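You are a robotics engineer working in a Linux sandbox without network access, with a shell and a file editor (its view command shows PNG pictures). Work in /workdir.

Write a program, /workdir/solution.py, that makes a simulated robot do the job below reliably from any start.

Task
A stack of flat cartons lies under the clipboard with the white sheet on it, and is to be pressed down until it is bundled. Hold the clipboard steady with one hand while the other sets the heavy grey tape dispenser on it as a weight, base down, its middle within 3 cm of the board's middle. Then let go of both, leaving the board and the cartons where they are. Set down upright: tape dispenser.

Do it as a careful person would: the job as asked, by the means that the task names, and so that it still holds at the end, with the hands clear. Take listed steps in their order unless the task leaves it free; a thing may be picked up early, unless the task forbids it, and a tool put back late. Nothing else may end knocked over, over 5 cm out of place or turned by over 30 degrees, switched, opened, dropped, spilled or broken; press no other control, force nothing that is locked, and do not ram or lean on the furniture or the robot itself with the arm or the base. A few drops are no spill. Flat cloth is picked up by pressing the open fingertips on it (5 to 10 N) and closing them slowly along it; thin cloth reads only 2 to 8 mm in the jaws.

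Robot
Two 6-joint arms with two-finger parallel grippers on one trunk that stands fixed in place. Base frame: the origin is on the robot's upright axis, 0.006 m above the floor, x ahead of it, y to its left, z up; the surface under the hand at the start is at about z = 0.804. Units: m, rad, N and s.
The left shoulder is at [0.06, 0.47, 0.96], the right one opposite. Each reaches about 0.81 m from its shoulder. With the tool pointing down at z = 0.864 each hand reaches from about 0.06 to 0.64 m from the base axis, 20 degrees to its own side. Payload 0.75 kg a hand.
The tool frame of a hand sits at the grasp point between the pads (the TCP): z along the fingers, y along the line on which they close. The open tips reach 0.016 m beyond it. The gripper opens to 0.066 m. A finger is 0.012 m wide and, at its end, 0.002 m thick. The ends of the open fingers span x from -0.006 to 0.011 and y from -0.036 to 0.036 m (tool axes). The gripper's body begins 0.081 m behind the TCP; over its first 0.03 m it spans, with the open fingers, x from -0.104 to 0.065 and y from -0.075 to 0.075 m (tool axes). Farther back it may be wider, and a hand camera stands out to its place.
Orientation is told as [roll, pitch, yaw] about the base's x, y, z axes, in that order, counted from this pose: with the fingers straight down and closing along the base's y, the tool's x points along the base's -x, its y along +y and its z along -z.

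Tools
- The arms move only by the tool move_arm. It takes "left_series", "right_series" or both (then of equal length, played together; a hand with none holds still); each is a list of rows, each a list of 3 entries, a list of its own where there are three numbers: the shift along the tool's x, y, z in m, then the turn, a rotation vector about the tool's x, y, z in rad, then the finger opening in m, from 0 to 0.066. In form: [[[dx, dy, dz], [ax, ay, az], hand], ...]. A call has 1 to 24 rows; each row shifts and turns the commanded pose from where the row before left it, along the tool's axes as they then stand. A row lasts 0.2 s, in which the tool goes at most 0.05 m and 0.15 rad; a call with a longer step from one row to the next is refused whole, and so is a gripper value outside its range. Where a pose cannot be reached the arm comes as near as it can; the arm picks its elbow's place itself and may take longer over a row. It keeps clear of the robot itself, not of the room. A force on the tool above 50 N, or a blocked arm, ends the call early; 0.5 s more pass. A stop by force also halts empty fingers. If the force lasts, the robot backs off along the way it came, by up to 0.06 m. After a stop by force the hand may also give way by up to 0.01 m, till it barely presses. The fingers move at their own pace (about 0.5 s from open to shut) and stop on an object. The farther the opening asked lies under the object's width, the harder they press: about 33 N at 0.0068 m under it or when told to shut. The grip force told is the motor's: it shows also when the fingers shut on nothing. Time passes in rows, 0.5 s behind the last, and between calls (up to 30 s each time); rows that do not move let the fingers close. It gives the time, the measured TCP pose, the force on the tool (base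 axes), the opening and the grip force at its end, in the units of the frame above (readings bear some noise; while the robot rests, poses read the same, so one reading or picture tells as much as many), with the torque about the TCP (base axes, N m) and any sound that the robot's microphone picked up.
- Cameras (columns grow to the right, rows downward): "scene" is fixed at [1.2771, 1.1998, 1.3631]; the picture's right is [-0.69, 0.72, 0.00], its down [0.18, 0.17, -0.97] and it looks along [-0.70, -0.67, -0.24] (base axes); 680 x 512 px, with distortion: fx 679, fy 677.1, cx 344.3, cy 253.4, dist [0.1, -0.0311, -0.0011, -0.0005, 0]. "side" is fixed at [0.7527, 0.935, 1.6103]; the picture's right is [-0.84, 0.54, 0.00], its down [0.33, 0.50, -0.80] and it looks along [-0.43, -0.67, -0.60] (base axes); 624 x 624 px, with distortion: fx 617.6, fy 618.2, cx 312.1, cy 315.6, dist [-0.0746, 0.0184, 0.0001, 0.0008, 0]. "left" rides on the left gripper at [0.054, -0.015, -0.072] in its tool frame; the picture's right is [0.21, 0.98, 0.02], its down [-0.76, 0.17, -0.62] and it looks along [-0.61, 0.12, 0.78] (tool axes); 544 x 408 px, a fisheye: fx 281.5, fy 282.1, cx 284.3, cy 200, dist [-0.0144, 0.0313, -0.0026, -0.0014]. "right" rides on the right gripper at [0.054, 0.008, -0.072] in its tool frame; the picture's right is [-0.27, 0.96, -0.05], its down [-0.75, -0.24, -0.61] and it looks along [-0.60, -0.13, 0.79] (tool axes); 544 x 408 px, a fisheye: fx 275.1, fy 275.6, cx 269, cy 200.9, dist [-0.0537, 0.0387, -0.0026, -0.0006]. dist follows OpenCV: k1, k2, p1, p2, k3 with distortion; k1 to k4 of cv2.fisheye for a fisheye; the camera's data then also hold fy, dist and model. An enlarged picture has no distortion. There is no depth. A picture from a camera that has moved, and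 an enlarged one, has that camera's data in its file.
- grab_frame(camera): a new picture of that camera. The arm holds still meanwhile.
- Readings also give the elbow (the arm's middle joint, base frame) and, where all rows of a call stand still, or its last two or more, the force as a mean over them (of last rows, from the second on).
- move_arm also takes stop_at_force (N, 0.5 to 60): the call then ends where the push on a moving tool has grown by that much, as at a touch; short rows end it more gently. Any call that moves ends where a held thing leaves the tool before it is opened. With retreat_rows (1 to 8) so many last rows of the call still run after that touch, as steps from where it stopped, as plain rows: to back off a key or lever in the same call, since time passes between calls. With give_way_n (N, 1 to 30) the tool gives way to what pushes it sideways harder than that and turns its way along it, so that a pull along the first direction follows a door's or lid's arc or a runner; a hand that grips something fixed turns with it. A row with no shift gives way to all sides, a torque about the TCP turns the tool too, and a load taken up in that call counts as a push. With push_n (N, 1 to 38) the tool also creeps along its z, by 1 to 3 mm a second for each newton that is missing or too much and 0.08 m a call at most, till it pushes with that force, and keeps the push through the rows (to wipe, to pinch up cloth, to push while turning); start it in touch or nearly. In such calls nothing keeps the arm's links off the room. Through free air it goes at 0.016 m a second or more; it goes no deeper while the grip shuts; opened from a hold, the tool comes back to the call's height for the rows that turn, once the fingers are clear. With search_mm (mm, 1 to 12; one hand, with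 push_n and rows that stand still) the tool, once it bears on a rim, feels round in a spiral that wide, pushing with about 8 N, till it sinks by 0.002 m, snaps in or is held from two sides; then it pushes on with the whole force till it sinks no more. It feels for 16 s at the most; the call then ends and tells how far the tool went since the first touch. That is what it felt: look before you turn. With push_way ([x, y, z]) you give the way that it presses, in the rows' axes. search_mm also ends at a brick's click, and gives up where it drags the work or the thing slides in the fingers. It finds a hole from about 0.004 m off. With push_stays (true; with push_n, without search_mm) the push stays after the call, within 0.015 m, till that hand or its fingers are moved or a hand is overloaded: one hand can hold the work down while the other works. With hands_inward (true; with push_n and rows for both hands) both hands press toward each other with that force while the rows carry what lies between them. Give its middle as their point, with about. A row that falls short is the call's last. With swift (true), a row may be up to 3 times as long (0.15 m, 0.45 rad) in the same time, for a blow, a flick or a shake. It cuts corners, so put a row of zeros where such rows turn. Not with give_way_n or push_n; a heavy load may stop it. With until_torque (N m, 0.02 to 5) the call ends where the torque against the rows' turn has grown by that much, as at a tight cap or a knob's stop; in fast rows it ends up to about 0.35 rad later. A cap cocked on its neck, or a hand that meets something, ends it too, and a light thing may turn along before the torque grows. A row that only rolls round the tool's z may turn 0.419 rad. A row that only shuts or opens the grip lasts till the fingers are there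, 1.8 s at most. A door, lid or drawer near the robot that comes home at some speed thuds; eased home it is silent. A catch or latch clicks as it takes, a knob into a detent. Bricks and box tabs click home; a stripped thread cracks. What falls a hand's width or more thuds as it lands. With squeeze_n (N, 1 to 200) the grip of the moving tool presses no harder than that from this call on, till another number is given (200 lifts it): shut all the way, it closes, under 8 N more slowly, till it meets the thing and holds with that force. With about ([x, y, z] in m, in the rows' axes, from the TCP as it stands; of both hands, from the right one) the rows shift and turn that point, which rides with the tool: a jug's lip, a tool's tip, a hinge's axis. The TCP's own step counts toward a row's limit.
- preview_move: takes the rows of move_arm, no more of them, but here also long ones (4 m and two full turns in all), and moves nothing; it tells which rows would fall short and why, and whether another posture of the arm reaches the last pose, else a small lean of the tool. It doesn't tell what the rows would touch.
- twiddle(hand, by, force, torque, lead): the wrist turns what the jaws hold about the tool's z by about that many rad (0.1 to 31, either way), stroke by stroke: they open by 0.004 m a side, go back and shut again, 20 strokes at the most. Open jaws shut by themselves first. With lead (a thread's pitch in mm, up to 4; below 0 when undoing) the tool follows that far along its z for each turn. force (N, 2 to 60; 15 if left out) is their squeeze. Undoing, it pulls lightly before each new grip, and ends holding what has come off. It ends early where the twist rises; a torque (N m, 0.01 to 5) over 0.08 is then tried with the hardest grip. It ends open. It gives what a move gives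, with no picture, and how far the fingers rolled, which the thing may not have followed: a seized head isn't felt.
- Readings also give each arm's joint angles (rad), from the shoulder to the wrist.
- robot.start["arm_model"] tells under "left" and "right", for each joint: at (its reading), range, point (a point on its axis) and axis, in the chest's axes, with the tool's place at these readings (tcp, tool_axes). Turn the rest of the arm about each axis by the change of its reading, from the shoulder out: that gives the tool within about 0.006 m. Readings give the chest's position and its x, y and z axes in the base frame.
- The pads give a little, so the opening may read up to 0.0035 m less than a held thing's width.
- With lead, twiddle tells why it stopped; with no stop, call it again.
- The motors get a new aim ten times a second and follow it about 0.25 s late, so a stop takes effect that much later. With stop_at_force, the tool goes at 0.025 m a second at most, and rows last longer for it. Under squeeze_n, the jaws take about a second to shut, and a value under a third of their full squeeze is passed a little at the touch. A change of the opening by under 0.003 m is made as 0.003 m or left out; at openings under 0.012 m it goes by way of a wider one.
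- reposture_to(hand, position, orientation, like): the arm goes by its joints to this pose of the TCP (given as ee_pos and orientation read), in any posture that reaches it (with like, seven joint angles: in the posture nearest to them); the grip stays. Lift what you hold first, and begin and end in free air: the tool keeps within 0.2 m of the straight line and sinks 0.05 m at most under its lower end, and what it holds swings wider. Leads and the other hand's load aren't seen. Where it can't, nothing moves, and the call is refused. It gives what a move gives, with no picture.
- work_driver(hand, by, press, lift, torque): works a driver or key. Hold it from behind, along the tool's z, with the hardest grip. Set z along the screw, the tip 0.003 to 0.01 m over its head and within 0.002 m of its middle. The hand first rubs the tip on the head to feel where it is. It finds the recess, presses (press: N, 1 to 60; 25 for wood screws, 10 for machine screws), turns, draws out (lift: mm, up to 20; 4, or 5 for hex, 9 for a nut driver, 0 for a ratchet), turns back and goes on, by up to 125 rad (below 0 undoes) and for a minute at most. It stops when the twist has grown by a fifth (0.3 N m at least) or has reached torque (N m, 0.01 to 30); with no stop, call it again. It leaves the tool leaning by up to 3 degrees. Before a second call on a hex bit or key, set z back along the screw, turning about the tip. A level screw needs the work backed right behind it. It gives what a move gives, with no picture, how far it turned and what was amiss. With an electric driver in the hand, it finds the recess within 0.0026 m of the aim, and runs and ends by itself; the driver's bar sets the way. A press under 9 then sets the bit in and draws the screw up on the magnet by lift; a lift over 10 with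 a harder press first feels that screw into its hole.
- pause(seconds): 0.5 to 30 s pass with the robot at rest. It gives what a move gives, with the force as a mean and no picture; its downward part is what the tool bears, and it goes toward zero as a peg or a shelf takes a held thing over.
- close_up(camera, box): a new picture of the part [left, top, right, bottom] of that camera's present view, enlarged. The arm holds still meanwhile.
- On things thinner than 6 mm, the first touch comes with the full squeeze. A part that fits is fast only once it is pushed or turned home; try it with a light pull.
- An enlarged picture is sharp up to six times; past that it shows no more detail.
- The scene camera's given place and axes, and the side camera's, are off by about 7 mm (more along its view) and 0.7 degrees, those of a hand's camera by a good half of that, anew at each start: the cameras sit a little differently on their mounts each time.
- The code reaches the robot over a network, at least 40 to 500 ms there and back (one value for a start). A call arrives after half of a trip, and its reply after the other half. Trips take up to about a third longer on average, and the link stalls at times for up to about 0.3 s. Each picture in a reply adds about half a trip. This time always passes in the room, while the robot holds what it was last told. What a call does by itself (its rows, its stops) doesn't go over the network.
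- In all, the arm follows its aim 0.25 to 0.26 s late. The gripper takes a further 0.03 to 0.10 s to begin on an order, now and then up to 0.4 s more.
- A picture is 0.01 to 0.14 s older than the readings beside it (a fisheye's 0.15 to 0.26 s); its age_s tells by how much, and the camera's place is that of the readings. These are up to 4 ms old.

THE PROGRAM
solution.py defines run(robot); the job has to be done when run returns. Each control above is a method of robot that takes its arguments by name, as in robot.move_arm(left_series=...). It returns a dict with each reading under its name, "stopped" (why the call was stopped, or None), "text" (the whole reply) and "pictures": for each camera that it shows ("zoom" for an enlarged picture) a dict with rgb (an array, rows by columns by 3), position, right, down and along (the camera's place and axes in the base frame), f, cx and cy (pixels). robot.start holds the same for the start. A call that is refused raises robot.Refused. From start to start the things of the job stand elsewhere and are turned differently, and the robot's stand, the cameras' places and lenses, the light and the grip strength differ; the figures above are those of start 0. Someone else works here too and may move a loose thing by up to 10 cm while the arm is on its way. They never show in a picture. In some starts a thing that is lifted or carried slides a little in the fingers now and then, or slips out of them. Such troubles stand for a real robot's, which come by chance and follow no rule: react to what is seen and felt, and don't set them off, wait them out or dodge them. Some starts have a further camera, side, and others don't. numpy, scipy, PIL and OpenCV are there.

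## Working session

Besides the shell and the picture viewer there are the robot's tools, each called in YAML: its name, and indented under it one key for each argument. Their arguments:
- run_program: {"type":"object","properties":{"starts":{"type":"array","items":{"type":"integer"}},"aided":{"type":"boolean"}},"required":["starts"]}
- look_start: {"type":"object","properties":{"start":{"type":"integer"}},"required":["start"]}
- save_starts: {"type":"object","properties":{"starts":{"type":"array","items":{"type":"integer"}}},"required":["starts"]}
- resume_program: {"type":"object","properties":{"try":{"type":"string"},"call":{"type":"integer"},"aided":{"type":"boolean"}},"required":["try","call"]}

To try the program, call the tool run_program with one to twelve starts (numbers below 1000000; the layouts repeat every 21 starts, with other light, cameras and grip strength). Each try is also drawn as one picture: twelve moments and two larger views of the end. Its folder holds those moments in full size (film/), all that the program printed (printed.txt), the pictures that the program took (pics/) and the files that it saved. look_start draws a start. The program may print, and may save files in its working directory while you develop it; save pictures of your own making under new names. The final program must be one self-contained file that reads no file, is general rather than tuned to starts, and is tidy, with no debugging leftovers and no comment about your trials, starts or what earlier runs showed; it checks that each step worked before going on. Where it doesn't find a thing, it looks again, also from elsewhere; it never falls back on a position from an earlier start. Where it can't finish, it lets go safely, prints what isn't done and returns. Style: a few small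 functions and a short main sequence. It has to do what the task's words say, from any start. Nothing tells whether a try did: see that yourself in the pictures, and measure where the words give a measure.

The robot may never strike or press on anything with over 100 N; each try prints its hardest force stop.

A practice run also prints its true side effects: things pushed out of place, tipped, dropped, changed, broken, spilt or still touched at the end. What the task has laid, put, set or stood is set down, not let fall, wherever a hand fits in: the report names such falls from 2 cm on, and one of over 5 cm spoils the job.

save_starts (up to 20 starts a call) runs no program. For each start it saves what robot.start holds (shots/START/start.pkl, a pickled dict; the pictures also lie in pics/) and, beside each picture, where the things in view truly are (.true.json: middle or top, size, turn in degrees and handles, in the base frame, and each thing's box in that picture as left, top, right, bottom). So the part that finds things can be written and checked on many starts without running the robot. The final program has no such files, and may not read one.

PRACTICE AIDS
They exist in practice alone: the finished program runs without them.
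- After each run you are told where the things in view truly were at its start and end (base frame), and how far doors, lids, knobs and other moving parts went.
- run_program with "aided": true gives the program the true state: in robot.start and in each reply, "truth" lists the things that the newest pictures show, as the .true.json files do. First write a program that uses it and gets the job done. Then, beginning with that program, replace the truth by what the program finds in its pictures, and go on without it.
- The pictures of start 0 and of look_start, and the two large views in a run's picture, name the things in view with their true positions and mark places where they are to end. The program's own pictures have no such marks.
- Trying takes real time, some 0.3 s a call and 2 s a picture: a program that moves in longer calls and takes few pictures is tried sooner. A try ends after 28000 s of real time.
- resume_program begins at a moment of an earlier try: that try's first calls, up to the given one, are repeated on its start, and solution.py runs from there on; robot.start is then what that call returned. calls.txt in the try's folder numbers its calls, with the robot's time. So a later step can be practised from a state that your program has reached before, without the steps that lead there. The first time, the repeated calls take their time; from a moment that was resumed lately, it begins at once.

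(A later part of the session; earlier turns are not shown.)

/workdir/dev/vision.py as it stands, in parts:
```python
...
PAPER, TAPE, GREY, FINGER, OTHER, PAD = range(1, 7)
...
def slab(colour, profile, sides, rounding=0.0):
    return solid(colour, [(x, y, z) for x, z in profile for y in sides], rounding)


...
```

View /workdir/dev/a.png

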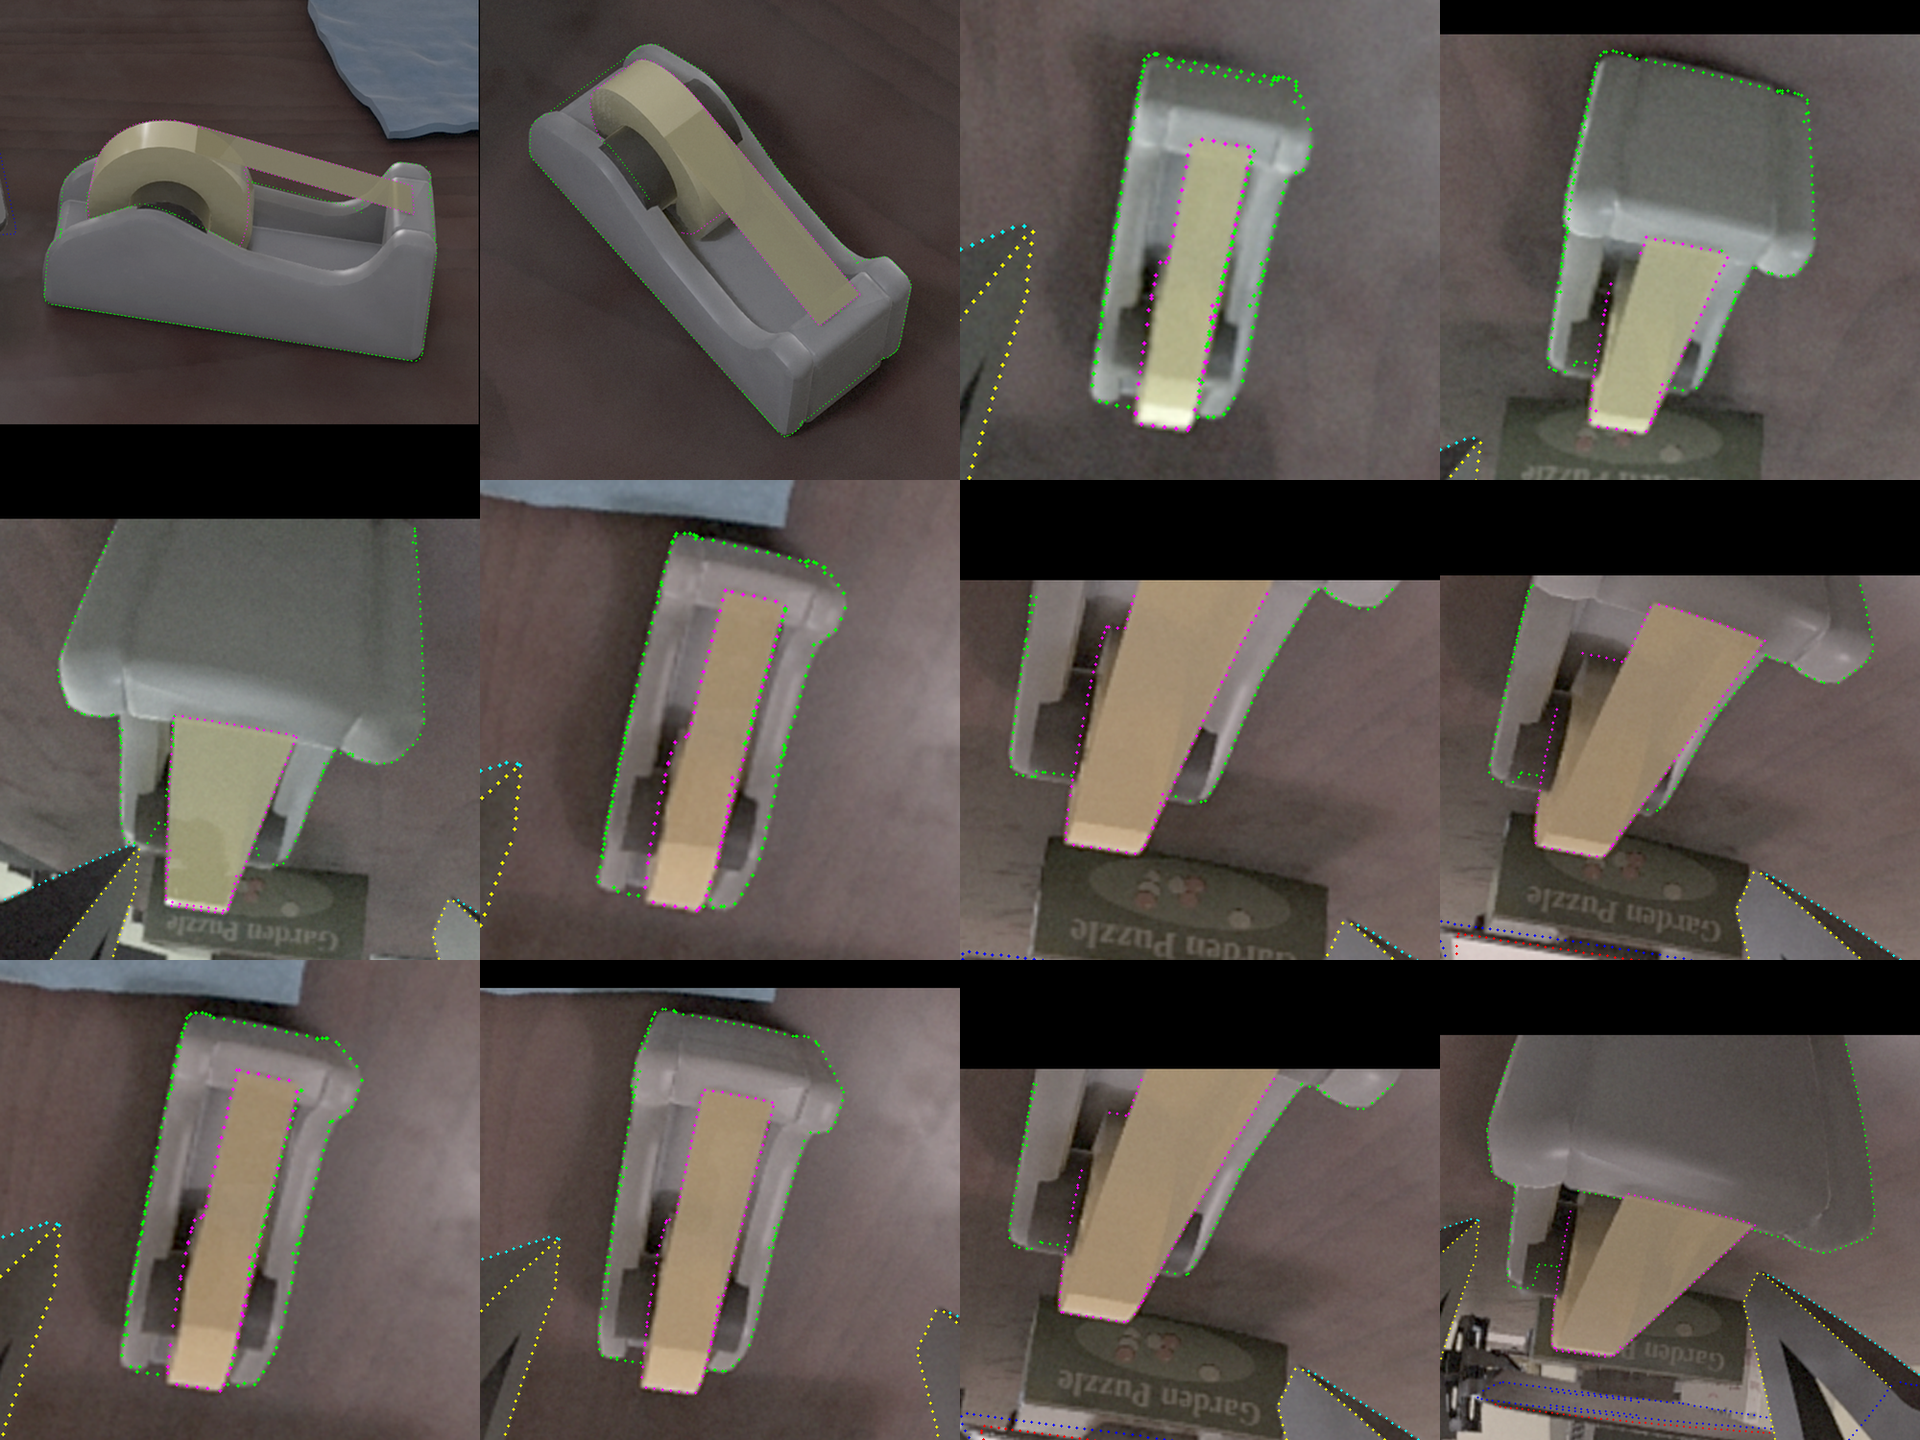

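```bash
cd /workdir; ls; ls dev; ls runs; cat dev/vision.py
```

```text
dev
pics
runs
shots
solution.py
start0
a.png
base.py
e1.py
e2.py
e3.py
e4.py
kin.py
mont.py
pm.py
rect.py
scene.png
show.sh
side.png
summ.py
summ2.py
t1.py
t2.py
t3.py
t3.txt
t4.py
t4.txt
t5.py
vision.py
vt.py
003_start22
004_start7
005_start7
006_start7
"""Hold the clipboard by a corner and set the tape dispenser on its middle.

Things are found by fitting the outlines of simple solid models to the pictures. The same
fit tells where a hand truly is, since the joint readings are millimetres and degrees off.
"""
import itertools

import cv2
import numpy as np
from numpy.linalg import inv, norm
from scipy.spatial import ConvexHull
from scipy.spatial.transform import Rotation

UP = np.array([0.0, 0.0, 1.0])
DOWN = np.diag([-1.0, 1.0, -1.0])  # tool axes with the fingers straight down


# ---------------------------------------------------------------- geometry

def frame(position=(0, 0, 0), axes=np.eye(3)):
    matrix = np.eye(4)
    matrix[:3, :3], matrix[:3, 3] = axes, position
    return matrix


def apply(matrix, points):
    return np.asarray(points) @ matrix[:3, :3].T + matrix[:3, 3]


def turn(vector):
    return Rotation.from_rotvec(vector).as_matrix()


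def nudged(matrix, change):
    """A frame shifted, turned about its own origin and, given a seventh number, resized."""
    axes = turn(change[3:6]) @ matrix[:3, :3] * np.exp(np.sum(change[6:]))
    return frame(matrix[:3, 3] + change[:3], axes)


def between(start, end):
    """The shift and turn that nudge one frame onto another."""
    return np.r_[end[:3, 3] - start[:3, 3], Rotation.from_matrix(end[:3, :3] @ inv(start[:3, :3])).as_rotvec()]


def way(yaw):
    return np.array([np.cos(yaw), np.sin(yaw), 0.0])


def yaw_of(vector):
    return np.arctan2(vector[1], vector[0])


# ---------------------------------------------------------------- shapes, in mm at nominal size

PAPER, TAPE, GREY, FINGER, OTHER, PAD = range(1, 7)
SHEET = np.array([0.297, 0.210])
BALL = np.array([v / norm(v) for v in itertools.product((-1.0, 0.0, 1.0), repeat=3) if any(v)])


def solid(colour, corners, rounding=0.0):
    points = np.array(corners, float)[:, None] + (rounding * BALL if rounding else 0.0)
    return colour, ConvexHull(points.reshape(-1, 3) / 1000)


def slab(colour, profile, sides, rounding=0.0):
    return solid(colour, [(x, y, z) for x, z in profile for y in sides], rounding)


def dispenser_shape():
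    """Origin in the middle of the base, x from the cutter to the roll."""
    roll = [(30 + 32 * np.cos(a), 40 + 32 * np.sin(a)) for a in np.radians(range(0, 360, 15))]
    walls = ([(-72, 3), (-71.5, 53.5), (-64, 53.5), (-53, 34), (-53, 3)],
             [(-72, 3), (-45, 29), (-5, 33), (72, 3)],
             [(-5, 3), (-5, 33.5), (25, 47), (38, 49), (64, 36), (71, 24), (72, 3)])
    return ([slab(TAPE, roll, (-9.5, 9.5)),
             slab(TAPE, [(25, 71.6), (25, 71.4), (-68, 57), (-68, 56.8)], (-9.5, 9.5)),
             slab(GREY, [(-71, 3), (-71, 53), (-62, 53), (-62, 3)], (-20, 20), 2),
             slab(GREY, [(-70, 1), (-70, 18), (72, 18), (72, 1)], (-22, 22)),
             slab(GREY, [(64, 1), (64, 34), (70, 34), (73, 1)], (-22, 22))]
            + [slab(GREY, wall, (22 * side, 26 * side), 3) for wall in walls for side in (1, -1)])


def clipboard_shape():
    """Origin in the middle of the board at the level of the sheet, x toward the clip."""
    return [slab(PAPER, itertools.product((-153.6, 142.6), (-2.5, 0)), (-104.6, 104.6)),
            slab(OTHER, itertools.product((-160, 160), (-6, -3)), (-114, 114)),
            slab(OTHER, [(112, 0), (135, 13), (152, 13), (156, -3)], (-54, 54))]


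def fingers_shape(opening):
    """In the tool frame: the tapered tips, their inner faces, and the rest with room to spare."""
    face = [(-1.3, 0, 16), (8.7, 0, 16), (-19.4, 5, -35), (18.8, 5, -35)]
    tip = face + [(x, 1.7 if z > 0 else 24, z) for x, _, z in face]
    pad = face + [(x, y - 0.05, z) for x, y, z in face]
    rest = [*itertools.product((-20, 20), (4, 25), [-33]), *itertools.product((-24, 29), (6, 34), (-45, -85))]
    return [solid(colour, [(x, side * (opening * 500 + y), z) for x, y, z in corners])
            for colour, corners in ((FINGER, tip), (PAD, pad), (OTHER, rest)) for side in (1, -1)]


# ---------------------------------------------------------------- fitting shapes to pictures

class Guess:
    """A frame that is known to within a spread (3 shifts, 3 turns, size), and its fitted change."""

    def __init__(self, prior, spread=np.zeros(7), shape=()):
        self.prior, self.spread, self.shape = prior, np.array(spread, float), shape
        self.change = np.zeros(7)

    @property
    def pose(self):
        return nudged(self.prior, self.change)


class View(Guess):
    """A picture, taken by a camera that sits at `mount` in the guessed frame."""

    def __init__(self, picture, prior, spread, mount=np.eye(4), shape=()):
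        super().__init__(prior, np.r_[np.repeat(spread, 3), 0], shape)
        self.picture, self.mount = picture, mount
        self.lens = np.array([[picture["f"], 0, picture["cx"]],
                              [0, picture.get("fy", picture["f"]), picture["cy"]], [0, 0, 1]])
        self.bend = np.array(picture.get("dist", np.zeros(5)), float)
        self.fisheye = picture.get("model") == "fisheye"
        red, green, blue = cv2.split(cv2.GaussianBlur(picture["rgb"].astype(np.float32), (0, 0), 0.9))
        self.tones = cv2.merge([(red + green + blue) / 3, (red + 3 * green) / 4 - blue, green - red])

    @property
    def camera(self):
        return self.pose @ self.mount

    def pixels(self, points):
        """Where points in the camera's frame fall in the picture."""
        radius = np.hypot(points[:, 0], points[:, 1]) + 1e-12
        angle = np.arctan2(radius, points[:, 2])
        out = angle if self.fisheye else np.tan(np.minimum(angle, 1.2))
        terms = self.bend[3::-1] if self.fisheye else self.bend[1::-1]
        out = out * np.polyval([*terms, 1], np.minimum(out, 1.2) ** 2)
        return points[:, :2] * (out / radius)[:, None] @ self.lens[:2, :2] + self.lens[:2, 2]

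    def rays(self, pixels):
        undistort = cv2.fisheye.undistortPoints if self.fisheye else cv2.undistortPoints
        flat = undistort(np.array(pixels, float).reshape(-1, 1, 2), self.lens, self.bend)[:, 0]
        return np.c_[flat, np.ones(len(flat))] @ self.camera[:3, :3].T

    def shows(self, pixels):
        inside = np.all((pixels > 4) & (pixels < np.array(self.tones.shape[1::-1]) - 5), axis=1)
        return inside & (norm(pixels - self.lens[:2, 2], axis=1) < 0.98 * self.lens[0, 0])

    def sample(self, pixels):
        """Brightness, yellowness and greenness on a grid of pixels."""
        return cv2.remap(self.tones, pixels.astype(np.float32), None, cv2.INTER_LINEAR,
                         borderMode=cv2.BORDER_REPLICATE)


def camera_of(picture):
    return frame(picture["position"], Rotation.from_matrix(
        np.transpose([picture["right"], picture["down"], picture["along"]])).as_matrix())


def fixed_view(picture):
    return View(picture, camera_of(picture), (0.007, 0.012))


def colours_seen(view, things, rays):
    """The colour of the first solid that each ray from the camera meets."""
    nearest, seen = np.full(len(rays), np.inf), np.zeros(len(rays), int)
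    for thing in things:
        into = inv(thing.pose) @ view.camera
        for colour, hull in thing.shape:
            slope = rays @ (hull.equations[:, :3] @ into[:3, :3]).T + 1e-15
            depth = -(hull.equations @ into[:, 3]) / slope
            enter = np.where(slope < 0, depth, 0).max(axis=1)
            hit = enter < np.minimum(nearest, np.where(slope > 0, depth, np.inf).min(axis=1))
            nearest[hit], seen[hit] = enter[hit], colour
    return seen


def rim(hull, eye, spacing):
    """Points on a solid's outline as seen from the eye, and their outward directions."""
    facing = hull.equations @ [*eye, 1] > 0
    face, corner = np.nonzero(facing[:, None] & ~facing[hull.neighbors])
    a, b = (hull.points[hull.simplices[face, (corner + k) % 3]] - eye for k in (1, 2))
    out = np.cross(a, b)
    arcs = np.r_[0, np.cumsum(np.arctan2(norm(out, axis=1), np.sum(a * b, axis=1)))]
    part, edge = np.modf(np.interp(np.arange(spacing / 2, arcs[-1], spacing), arcs, range(len(arcs))))
    a, b, out = (v[edge.astype(int)] for v in (a, b, out))
    share = part * norm(a, axis=1) / (part * norm(a, axis=1) + (1 - part) * norm(b, axis=1))
    rays = a + (b - a) * share[:, None]
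    out *= (np.sign(out @ (eye - hull.points.mean(axis=0))) * norm(rays, axis=1) / norm(out, axis=1))[:, None]
    return eye + rays, out


class Outline:
    """The visible edges of one thing in one view, and where the picture has them."""

    def __init__(self, view, thing, things, wanted):
        self.view, self.thing = view, thing
        to_camera, pixel = inv(view.camera) @ thing.pose, 1 / view.lens[0, 0]
        rims = [(colour, *rim(hull, inv(to_camera)[:3, 3], 4 * pixel)) for colour, hull in thing.shape
                if colour in wanted]
        colours = np.concatenate([np.full(len(points), colour) for colour, points, _ in rims])
        points, out = (np.vstack([entry[k] for entry in rims]) for k in (1, 2))
        inner, outer = (apply(to_camera, points + k * pixel * out) for k in (-1.0, 2.5))
        keep = (view.shows(view.pixels(outer)) & (colours_seen(view, [view, *things], inner) == colours)
                & (colours_seen(view, [view, *things], outer) != colours))
        across = view.pixels(outer[keep]) - view.pixels(inner[keep])
        self.points, self.colours, self.across = points[keep], colours[keep], across / norm(across, axis=1)[:, None]

    def pixels(self):
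        return self.view.pixels(apply(inv(self.view.camera) @ self.thing.pose, self.points))

    def contrast(self, pixels, gap):
        """How much the picture looks like each point's kind of edge at a row of pixels."""
        inner, outer = (self.view.sample(pixels + k * self.across[:, None]) for k in (-gap, gap))
        level = np.mean(inner[..., 0] + outer[..., 0], axis=1, keepdims=True) / 2 + 10
        bright, yellow, green = np.moveaxis(inner - outer, 2, 0) / level
        change = np.sqrt(bright ** 2 + (3 * green) ** 2)
        colours = self.colours[:, None]
        return np.select([colours == PAPER, colours == TAPE, colours == GREY],
                         [bright / 0.3, yellow / 0.1, (change + 0.3 * bright + green) / 0.2], change / 0.2)

    def match_whole(self, reach):
        """Finds the one shift in the picture that suits the whole outline best."""
        steps = np.arange(-reach, reach + 1, 4.0)
        shifts = np.array(list(itertools.product(steps, steps)))
        score = np.tanh(self.contrast(self.pixels()[:, None] + shifts, 5) / 3).mean(axis=0)
        self.targets = self.pixels() + shifts[np.argmax(score * (1 - 0.15 * norm(shifts, axis=1) / reach))]
        self.weights = np.ones(len(self.points))

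    def match_points(self, reach):
        """Finds for each point the best edge across the outline."""
        steps = np.linspace(-reach, reach, 49)
        pixels = self.pixels()[:, None] + steps[:, None] * self.across[:, None]
        contrast = self.contrast(pixels, 1.2)
        peaks = np.pad((contrast[:, 1:-1] >= contrast[:, 2:]) & (contrast[:, 1:-1] > contrast[:, :-2]), ((0, 0), (1, 1)))
        strength = np.tanh(np.maximum(contrast, 0)) * peaks
        best = range(len(pixels)), np.argmax(strength * np.exp(-(steps / reach) ** 2), axis=1)
        self.targets, self.weights = pixels[best], strength[best]

    def misses(self):
        return np.sum((self.pixels() - self.targets) * self.across, axis=1)


def adjust(outlines, guesses, tolerance):
    """One robust Gauss-Newton step on all that is free in the guesses."""
    free = [(guess, k) for guess in guesses for k in np.flatnonzero(guess.spread)]
    misses = [outline.misses() for outline in outlines]
    slopes = []
    for guess, k in free:
        guess.change[k] += 1e-5
        slopes.append(np.concatenate([o.misses() - miss if guess in (o.view, o.thing) else 0 * miss
                                      for o, miss in zip(outlines, misses)]) * guess.spread[k] / 1e-5)
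        guess.change[k] -= 1e-5
    slopes, misses = np.array(slopes), np.concatenate(misses)
    weights = np.concatenate([o.weights for o in outlines]) ** 2 / (tolerance ** 2 + misses ** 2) / 4
    strain = np.array([guess.change[k] / guess.spread[k] for guess, k in free])
    steps = np.linalg.solve(slopes * weights @ slopes.T + np.eye(len(free)), slopes * weights @ misses + strain)
    for (guess, k), step in zip(free, steps):
        guess.change[k] -= step * guess.spread[k]


def fit(views, things, search=60, hiding=()):
    """Fits things and views to each other. Gives the share of each outline that lies on an edge."""
    outlines = []
    for stage, reach in enumerate((search, 24, 16, 12, 8, 6, 4, 3, 3)):
        wanted = (PAPER, TAPE, FINGER, PAD) + ((GREY,) if reach < 16 else ())
        outlines = [Outline(view, thing, [*things, *hiding], wanted) for view in views for thing in things]
        outlines = [outline for outline in outlines if len(outline.points) >= 12]
        if not outlines:
            break
        for outline in outlines:
            (outline.match_points if stage else outline.match_whole)(reach)
        for _ in range(3):
            adjust(outlines, [*views, *things], min(reach, 24) / 4)
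    shares = np.zeros((len(views), len(things)))
    for o in outlines:
        shares[views.index(o.view), things.index(o.thing)] = np.mean((abs(o.misses()) < 1.5) & (o.weights > 0.4))
    return shares


def best_fit(views, things, tries, search=60, hiding=()):
    """The best of several fits, begun at scattered places within the spreads."""
    guesses, dice, results = [*views, *things], np.random.default_rng(0), []
    for attempt in range(tries):
        for guess in guesses:
            guess.change = dice.normal(size=7) * guess.spread * (attempt > 0)
        shares = fit(views, things, search, hiding)
        strain = sum(np.sum((guess.change / (guess.spread + 1e-12)) ** 2) for guess in guesses)
        results.append((shares.sum() - 0.004 * strain, shares, [guess.change for guess in guesses]))
    _, shares, changes = max(results, key=lambda result: result[0])
    for guess, change in zip(guesses, changes):
        guess.change = change
    return shares
```

```bash
cd /workdir; cat dev/vt.py; cat dev/base.py; cat dev/e4.py; cat dev/kin.py; cat dev/pm.py; cat dev/show.sh
```

```text
import sys,os;sys.path.insert(0,'/workdir/dev')
os.environ['OMP_NUM_THREADS']='1';os.environ['OPENBLAS_NUM_THREADS']='1'
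import pickle,json,glob,time
from vision import *
from PIL import Image
from mont import mont
np.set_printoptions(precision=2,suppress=True,linewidth=200)
def load(s):
    d=pickle.load(open(f'/workdir/shots/{s}/start.pkl','rb'));T={}
    for f in glob.glob(f'/workdir/shots/{s}/pics/*.true.json'):
        for t in json.load(open(f))['things']: T[t['name']]=t
    return d,T
def true_frames(T,s=None):
    C,D=T.get('clipboard'),T.get('tape dispenser');s=s or C['size'][1]/.32
    B=C and frame([*C['centre'][:2],C['centre'][2]-.003*s],s*turn(UP*np.radians(C['yaw']+90)))
    return B,D and frame([*D['centre'][:2],D['centre'][2]-.036*s],s*turn(UP*np.radians(D['yaw'])))
def reading(r,side): return frame(r[side+'_ee_pos'],Rotation.from_euler('xyz',r[side+'_orientation']).as_matrix()@DOWN)
def draw(view,things,k=1,text='',crop=False):
    im=(255*(view.picture['rgb']/255.)**0.6).astype('uint8');im=cv2.resize(im,None,fx=k,fy=k,interpolation=cv2.INTER_CUBIC);P=[]
    for t in [*things,view]:
        if not len(t.shape): continue
        o=Outline(view,t,things,(1,2,3,4,5,6))
        if t is things[0]: P=o.pixels()*k
        for p,c in zip(o.pixels(),o.colours): cv2.circle(im,tuple(np.round((p+.5)*k-.5).astype(int)),1 if k>1 else 0,[(0,0,0),(255,0,0),(255,0,255),(0,255,0),(0,255,255),(0,0,255),(255,255,0)][c],-1)
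    if crop and len(P):
        c=(P.min(0)+P.max(0))/2;h=max(P.max(0)-P.min(0))*.6+10;im=np.array(Image.fromarray(im).crop((c[0]-h,c[1]-h,c[0]+h,c[1]+h)).resize((500,500),Image.LANCZOS))
    cv2.putText(im,text,(5,20),0,.6,(255,255,0),1)
    return Image.fromarray(im)
from scipy.spatial import cKDTree
def shape_fit(cases,maker,a,sig,iters=5,search=24,wanted=(1,2,3,4,6),minq=.5,h=.2,tries=(1,)):
    """cases: list of (views, thing, hiding)"""
    a=np.array(a,float);a0=a.copy();sig=np.array(sig,float)
    for it in range(iters):
        H=np.diag(1/sig**2);g=(a-a0)/sig**2;Q=[];RM=[]
        shapes=[maker(a)]+[maker(a+h*e) for e in np.eye(len(a))]
        for views,t,hid in cases:
            t.shape=shapes[0]
            n=tries[it%len(tries)]
            q=(best_fit(views,[t],n,search,hid) if n else fit(views,[t],4,hid))[:,0];Q+=list(q)
            use=[v for v,k in zip(views,q) if k>=minq]
            if not use: continue
            os_=[Outline(v,t,[t,*hid],wanted) for v in use]
            for o in os_:o.match_points(4)
            m=np.concatenate([o.misses() for o in os_]);w=np.concatenate([o.weights for o in os_])**2/(1+m**2)/4;RM.append(np.median(abs(m)))
            D=[]
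            for sh in shapes:
                t.shape=sh;dd=[]
                for o in os_:
                    n=Outline(o.view,t,[t,*hid],wanted);p=n.pixels();dist,i=cKDTree(np.c_[p,n.across*10]).query(np.c_[o.pixels(),o.across*10])
                    dd.append(np.sum((p[i]-o.pixels())*(n.across[i]+o.across)/2,1)*(dist<4))
                D.append(np.concatenate(dd))
            t.shape=shapes[0];Ja=(np.array(D[1:])-D[0])/h
            free=[(gs,k) for gs in [*use,t] for k in np.flatnonzero(gs.spread)];J=[]
            for gs,k in free:
                gs.change[k]+=1e-5;J.append((np.concatenate([o.misses() for o in os_])-m)*gs.spread[k]/1e-5);gs.change[k]-=1e-5
            J=np.array(J);st=np.array([gs.change[k]/gs.spread[k] for gs,k in free])
            A=inv(J*w@J.T+np.eye(len(J)));B=Ja*w@J.T
            H+=Ja*w@Ja.T-B@A@B.T;g+=Ja*w@m-B@A@(J*w@m+st)
        a-=np.linalg.solve(H,g);print(it,a,'q',np.percentile(Q,[0,10,50,90]),'med',np.mean(RM),flush=True)
    print('sd',np.sqrt(np.diag(inv(H))))
    return a
def mount_of(st,side):
    pic=st['pictures'][side];v=View(pic,inv(reading(st,side))@camera_of(pic),(.004,.007))
    best_fit([v],[Guess(np.eye(4),shape=fingers_shape(st[side+'_width']))],8,24)
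    return v.prior,v.pose
def hand_view(pic,mounts,opening=.066,spread=(.006,.05)):
    return View(pic,camera_of(pic)@inv(mounts[0]),spread,mounts[1],fingers_shape(opening))
import pickle
import numpy as np
import cv2
from scipy.spatial.transform import Rotation as Rot

DOWN = np.diag([-1.0, 1.0, -1.0])
UP = np.array([0, 0, 1.0])
LOG = []


def heading(a):
    return np.array([np.cos(a), np.sin(a), 0.0])


def aim(yaw, tilt):
    return Rot.from_euler("yz", [-tilt, yaw]).as_matrix() @ DOWN


class Hand:
    def __init__(self, robot, side):
        self.robot, self.side, self.last = robot, side, robot.start
        self.p, self.R = self.pose()
        self.opening = self.last[side + "_width"]

    def pose(self):
        return (np.array(self.last[self.side + "_ee_pos"]),
                Rot.from_euler("xyz", self.last[self.side + "_orientation"]).as_matrix() @ DOWN)

    def move(self, p=None, R=None, opening=None, step=0.04, turn=0.13, rest=0, tag="", **kw):
        p = self.p if p is None else np.array(p, float)
        R = self.R if R is None else R
        if opening is not None:
            self.opening = opening
        rv = Rot.from_matrix(self.R.T @ R).as_rotvec()
        n = int(max(1, np.ceil(np.linalg.norm(p - self.p) / step), np.ceil(np.linalg.norm(rv) / turn)))
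        rows = []
        for k in range(n):
            Rk = self.R @ Rot.from_rotvec(rv * k / n).as_matrix()
            rows.append([(Rk.T @ (p - self.p) / n).tolist(), (rv / n).tolist(), self.opening])
        rows += [[[0, 0, 0], [0, 0, 0], self.opening]] * rest
        for k in range(0, len(rows), 24):
            self.last = self.robot.move_arm(**{self.side + "_series": rows[k:k + 24]}, **kw)
            if self.last["stopped"]:
                break
        self.p, self.R = p, R
        q, S = self.pose()
        r = self.last
        print(tag, self.side, "t", r["time"], "err", np.round((q - p) * 1000, 1), np.round(np.degrees(Rot.from_matrix(S @ R.T).as_rotvec()), 1),
              "F", r[self.side + "_force"], "w", r[self.side + "_width"], r[self.side + "_gripper_force"], "q", np.round(r[self.side + "_joint angles"], 2), r["stopped"], list(r.get("pictures", {})))
        LOG.append((tag, self.side, p, R, r))
        if r["stopped"]:
            self.p, self.R = q, S
        return r


def snap(robot, cam, tag="", box=None):
    r = robot.grab_frame(camera=cam) if box is None else robot.close_up(camera=cam, box=[int(b) for b in box])
    LOG.append((tag, cam, None, None, r))
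    return r


def truth(r, name):
    T = r["truth"]
    T = T["things"] if isinstance(T, dict) else T
    for t in T:
        if t["name"] == name:
            return t


def project(pic, pts):
    c = (np.asarray(pts, float) - pic["position"]) @ np.array([pic["right"], pic["down"], pic["along"]]).T
    k = pic.get("dist", np.zeros(5))
    if pic.get("model") == "fisheye":
        r = np.hypot(c[..., 0], c[..., 1]) + 1e-12
        t = np.arctan2(r, c[..., 2])
        g = t * (1 + k[0] * t**2 + k[1] * t**4 + k[2] * t**6 + k[3] * t**8) / r
        x, y = c[..., 0] * g, c[..., 1] * g
    else:
        a, b = c[..., 0] / c[..., 2], c[..., 1] / c[..., 2]
        r2 = a * a + b * b
        g = 1 + k[0] * r2 + k[1] * r2**2 + k[4] * r2**3
        x = a * g + 2 * k[2] * a * b + k[3] * (r2 + 2 * a * a)
        y = b * g + 2 * k[3] * a * b + k[2] * (r2 + 2 * b * b)
    return np.stack([x * pic["f"] + pic["cx"], y * pic.get("fy", pic["f"]) + pic["cy"]], -1)


def zoom(robot, cam, p, half, tag=""):
    pic = robot.start["pictures"][cam]
    u = project(pic, p)
    h = half * pic["f"] / np.linalg.norm(p - pic["position"])
    H, W = pic["rgb"].shape[:2]
    return snap(robot, cam, tag, [max(0, u[0] - h), max(0, u[1] - h), min(W, u[0] + h), min(H, u[1] + h)])


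def run(robot):
    try:
        main(robot)
    finally:
        pickle.dump((robot.start, LOG), open("log.pkl", "wb"))


def settle(H, p, R, n=3, tag="", **kw):
    H.move(p, R, tag=tag, **kw)
    for k in range(n):
        q, S = H.pose()
        if np.linalg.norm(q - p) < 0.0012:
            break
        H.move(H.p + p - q, R @ S.T @ H.R, tag="   fix")


def shift(H, v, n=3, tag="", **kw):
    p, R = H.pose()
    p = p + v
    for k in range(n + 1):
        q, S = H.pose()
        if np.linalg.norm(q - p) < 0.0012:
            break
        H.move(H.p + p - q, R @ S.T @ H.R, tag=tag if k == 0 else "   fix", **kw)


def tell(r):
    for n in ("tape dispenser", "clipboard"):
        t = truth(r, n)
        if t:
            print("      TRUE", n, t["centre"], t["yaw"], t["tilt"], t["foot_top_z"])

def main(robot):
    L = Hand(robot, "left")
    r = robot.start
    for off, tilt, hz in [(0.03, 45, 0.025), (0.015, 45, 0.025), (0.0, 45, 0.025), (-0.01, 35, 0.025), (0.0, 58, 0.03)]:
        print("=====", off, tilt, hz)
        D = truth(r, "tape dispenser")
        d, dy = np.array(D["centre"]), np.radians(D["yaw"])
        d[2] = D["foot_top_z"][0]
        g = d - heading(dy) * off + UP * hz
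        settle(L, g + UP * 0.06, aim(dy, np.radians(tilt)), tag="tilt", opening=0.066)
        shift(L, -UP * 0.02, tag="hover")
        shift(L, -UP * 0.04, tag="down", step=0.008, n=1)
        tell(L.move(opening=0, rest=2, tag="grip"))
        for k in range(4):
            tell(L.move(L.p + UP * 0.017, step=0.008, tag="lift"))
        zoom(robot, "side", d + UP * 0.06, 0.13, "lift")
        tell(robot.pause(seconds=5))
        tell(robot.pause(seconds=5))
        tell(L.move(g, step=0.008, tag="lower"))
        tell(L.move(opening=0.066, rest=2, tag="open"))
        r = L.move(g + UP * 0.08, step=0.01, tag="up")
        tell(r)
import pickle,json,glob,sys,numpy as np
sys.path.insert(0,'/workdir/dev')
from base import *
def load(s):
    d=pickle.load(open(f'/workdir/shots/{s}/start.pkl','rb'));T={}
    for f in glob.glob(f'/workdir/shots/{s}/pics/*.true.json'):
        for t in json.load(open(f))['things']: T[t['name']]=t
    return d,T
def fk(m,q):
    R=np.eye(3);t=np.zeros(3);P=[];A=[]
    for a,p,q0,qi in zip(m['axis'],m['point'],m['at'],q):
        a=np.array(a);p=np.array(p);P.append(R@p+t);A.append(R@a)
        S=Rot.from_rotvec(a*(qi-q0)).as_matrix();t=R@(p-S@p)+t;R=R@S
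    x=R@np.array(m['tcp'])+t;P=np.array(P);A=np.array(A)
    return x+[0,0,.96],R@np.array(m['tool_axes']).T,np.vstack([np.cross(A,x-P).T,A.T]),P+[0,0,.96]
def follow(m,q,p,R,n=30):
    q=np.array(q,float);p0,R0,_,_=fk(m,q);rv=Rot.from_matrix(R@R0.T).as_rotvec();Q=[]
    for k in range(1,n+1):
        pk=p0+(p-p0)*k/n;Rk=Rot.from_rotvec(rv*k/n).as_matrix()@R0
        for it in range(4):
            x,S,J,_=fk(m,q);e=np.r_[pk-x,Rot.from_matrix(Rk@S.T).as_rotvec()]
            q+=J.T@np.linalg.solve(J@J.T+1e-5*np.eye(6),e)
        Q.append(q.copy())
    return np.array(Q)
def ray(pic,uv):
    uv=np.array(uv,float).reshape(-1,1,2);K=np.array([[pic['f'],0,pic['cx']],[0,pic.get('fy',pic['f']),pic['cy']],[0,0,1]])
    k=np.array(pic.get('dist',np.zeros(5)))
    u=(cv2.fisheye.undistortPoints(uv,K,k) if pic.get('model')=='fisheye' else cv2.undistortPoints(uv,K,k))[:,0]
    return np.c_[u,np.ones(len(u))]@np.array([pic['right'],pic['down'],pic['along']])
def onz(pic,uv,z):
    r=ray(pic,uv);return pic['position']+r*((z-pic['position'][2])/r[:,2])[:,None]
import glob,sys
sys.path.insert(0,'dev')
from mont import mont
from PIL import Image
import numpy as np
cols,w=int(sys.argv[1]),int(sys.argv[2])
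ims=[Image.fromarray((255*(np.array(Image.open(f).convert('RGB'))/255.)**0.6).astype('uint8')) for f in sys.argv[3:]]
mont(ims,'dev/a.png',cols,w)
#!/bin/bash
sed -e 's/ q \[[^]]*\]//' -e 's/None \[\]//' $1/printed.txt | grep -v "   fix" | cut -c1-190
```

```bash
cd /workdir; python - <<'E'
import re
s=open('dev/vision.py').read()
a=s.index('    roll = [(30 + 32');b=s.index('def clipboard_shape')
s=s[:a]+'''    roll = [(29 + 32 * np.cos(a), 40.2 + 32 * np.sin(a)) for a in np.radians(range(0, 360, 15))]
    walls = ([(-71.2, 3), (-71.2, 52.6), (-61.5, 52.6), (-52, 35), (-52, 3)],
             [(-71.2, 3), (-45, 27.6), (-5, 33.2), (72, 3)],
             [(-5, 3), (-5, 33.2), (27.5, 46.2), (38.4, 48.5), (64.2, 34.2), (72, 24), (72, 3)])
    return ([slab(TAPE, roll, (-9.7, 9.7)),
             slab(TAPE, [(24, 71.9), (24, 71.7), (-66, 56.5), (-66, 56.3)], (-9.7, 9.7)),
             slab(GREY, itertools.product((-71.6, -62), (3, 53.5)), (-20, 20), 2),
             slab(GREY, itertools.product((-70, 72), (1, 18)), (-22, 22)),
             slab(GREY, [(64, 1), (64, 34), (70, 34), (73, 1)], (-22, 22))]
            + [slab(GREY, wall, (22 * side, 26 * side), 3) for wall in walls for side in (1, -1)])


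'''+s[b:]
open('dev/vision.py','w').write(s)
E
cat dev/mont.py; ls shots/0/pics; python dev/pm.py 4 480 shots/{0,2,5,16}/pics/*.png; cat dev/e3.py
```

```text
import sys
from PIL import Image, ImageDraw
def mont(files,out,cols,w):
    ims=[Image.open(f).convert('RGB') if isinstance(f,str) else f for f in files]
    h=int(max(i.size[1]*w/i.size[0] for i in ims))
    M=Image.new('RGB',(cols*w,h*((len(ims)+cols-1)//cols)))
    for k,i in enumerate(ims):
        i=i.resize((w,int(i.size[1]*w/i.size[0])),Image.LANCZOS)
        if isinstance(files[k],str): ImageDraw.Draw(i).text((3,3),files[k][-40:],fill=(255,255,0))
        M.paste(i,((k%cols)*w,(k//cols)*h))
    M.save(out)
if __name__=='__main__':
    mont(sys.argv[4:],sys.argv[1],int(sys.argv[2]),int(sys.argv[3]))
000_left.json
000_left.png
000_left.true.json
000_right.json
000_right.png
000_right.true.json
000_scene.json
000_scene.png
000_scene.true.json
000_side.json
000_side.png
000_side.true.json
def main(robot):
    L, R = Hand(robot, "left"), Hand(robot, "right")
    C = truth(robot.start, "clipboard")
    c = np.array(C["centre"]); c[2] = C["foot_top_z"][0] + 0.002
    a = np.radians(C["yaw"] + 180)
    spot = c - heading(a) * (C["size"][0] / 2 - 0.015) - heading(a + np.pi / 2) * (C["size"][1] / 2 - 0.015)
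    h = np.arccos(min(0.7, (spot[0] - 0.27) / 0.2))
    RR = aim(h, np.radians(87)) @ Rot.from_euler("z", np.pi / 2).as_matrix()
    R.move(spot - heading(h) * 0.04 + UP * 0.15, RR, tag="turn")
    snap(robot, "right", "high")
    settle(R, spot - heading(h) * 0.06 + UP * 0.04, RR, tag="down")
    snap(robot, "right", "mid")
    shift(R, -UP * 0.04, tag="level")
    snap(robot, "right", "level")
    shift(R, heading(h) * 0.06, tag="in", step=0.015)
    snap(robot, "right", "in")
    R.move(opening=0, squeeze_n=8, rest=3, tag="pinch")
    tell(snap(robot, "right", "pinched"))
    r = snap(robot, "scene", "pinched"); tell(r)
    for k in range(2):
        D = truth(r, "tape dispenser")
        d, dy = np.array(D["centre"]), np.radians(D["yaw"])
        d[2] = D["foot_top_z"][0]
        L.move(d + [0, 0, 0.2 - 0.07 * k] - heading(dy) * 0.06, aim(dy, 0.2 * k), tag="over")
        r = snap(robot, "left", "over"); tell(r)
    g = d - heading(dy) * 0.03 + UP * 0.025
    tilt = np.radians(45)
    settle(L, g + UP * 0.08, aim(dy, tilt), tag="tilt")
    snap(robot, "left", "tilt")
    shift(L, -UP * 0.04, tag="hover")
    snap(robot, "left", "hover")
    shift(L, -UP * 0.04, tag="down", step=0.008)
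    tell(snap(robot, "left", "down"))
    zoom(robot, "side", d, 0.12, "down")
    L.move(opening=0, rest=2, tag="grip")
    tell(snap(robot, "left", "grip"))
    shift(L, UP * 0.125, tag="lift", step=0.02)
    tell(snap(robot, "left", "lift"))
    zoom(robot, "side", d + UP * 0.14, 0.12, "lift")
    hy = np.arctan2(c[1] - 0.47, c[0] - 0.06)
    settle(L, c - heading(hy) * 0.03 + UP * 0.065, aim(hy, tilt), tag="carry", step=0.02, turn=0.06)
    tell(snap(robot, "left", "carried"))
    tell(snap(robot, "right", "carried"))
    tell(snap(robot, "scene", "carried"))
    for k in range(7):
        L.move(L.p - UP * 0.012, step=0.004, rest=2, tag="lower")
        tell(snap(robot, "right", "lower"))
    L.move(opening=0.066, rest=2, tag="open")
    tell(snap(robot, "left", "opened"))
    L.move(L.p + UP * 0.12, step=0.01, tag="up")
    R.move(opening=0.066, rest=2, tag="release")
    R.move(R.p - heading(h) * 0.07, step=0.015, tag="out")
    R.move(R.p + UP * 0.15, tag="up")
    tell(snap(robot, "scene", "end"))
```

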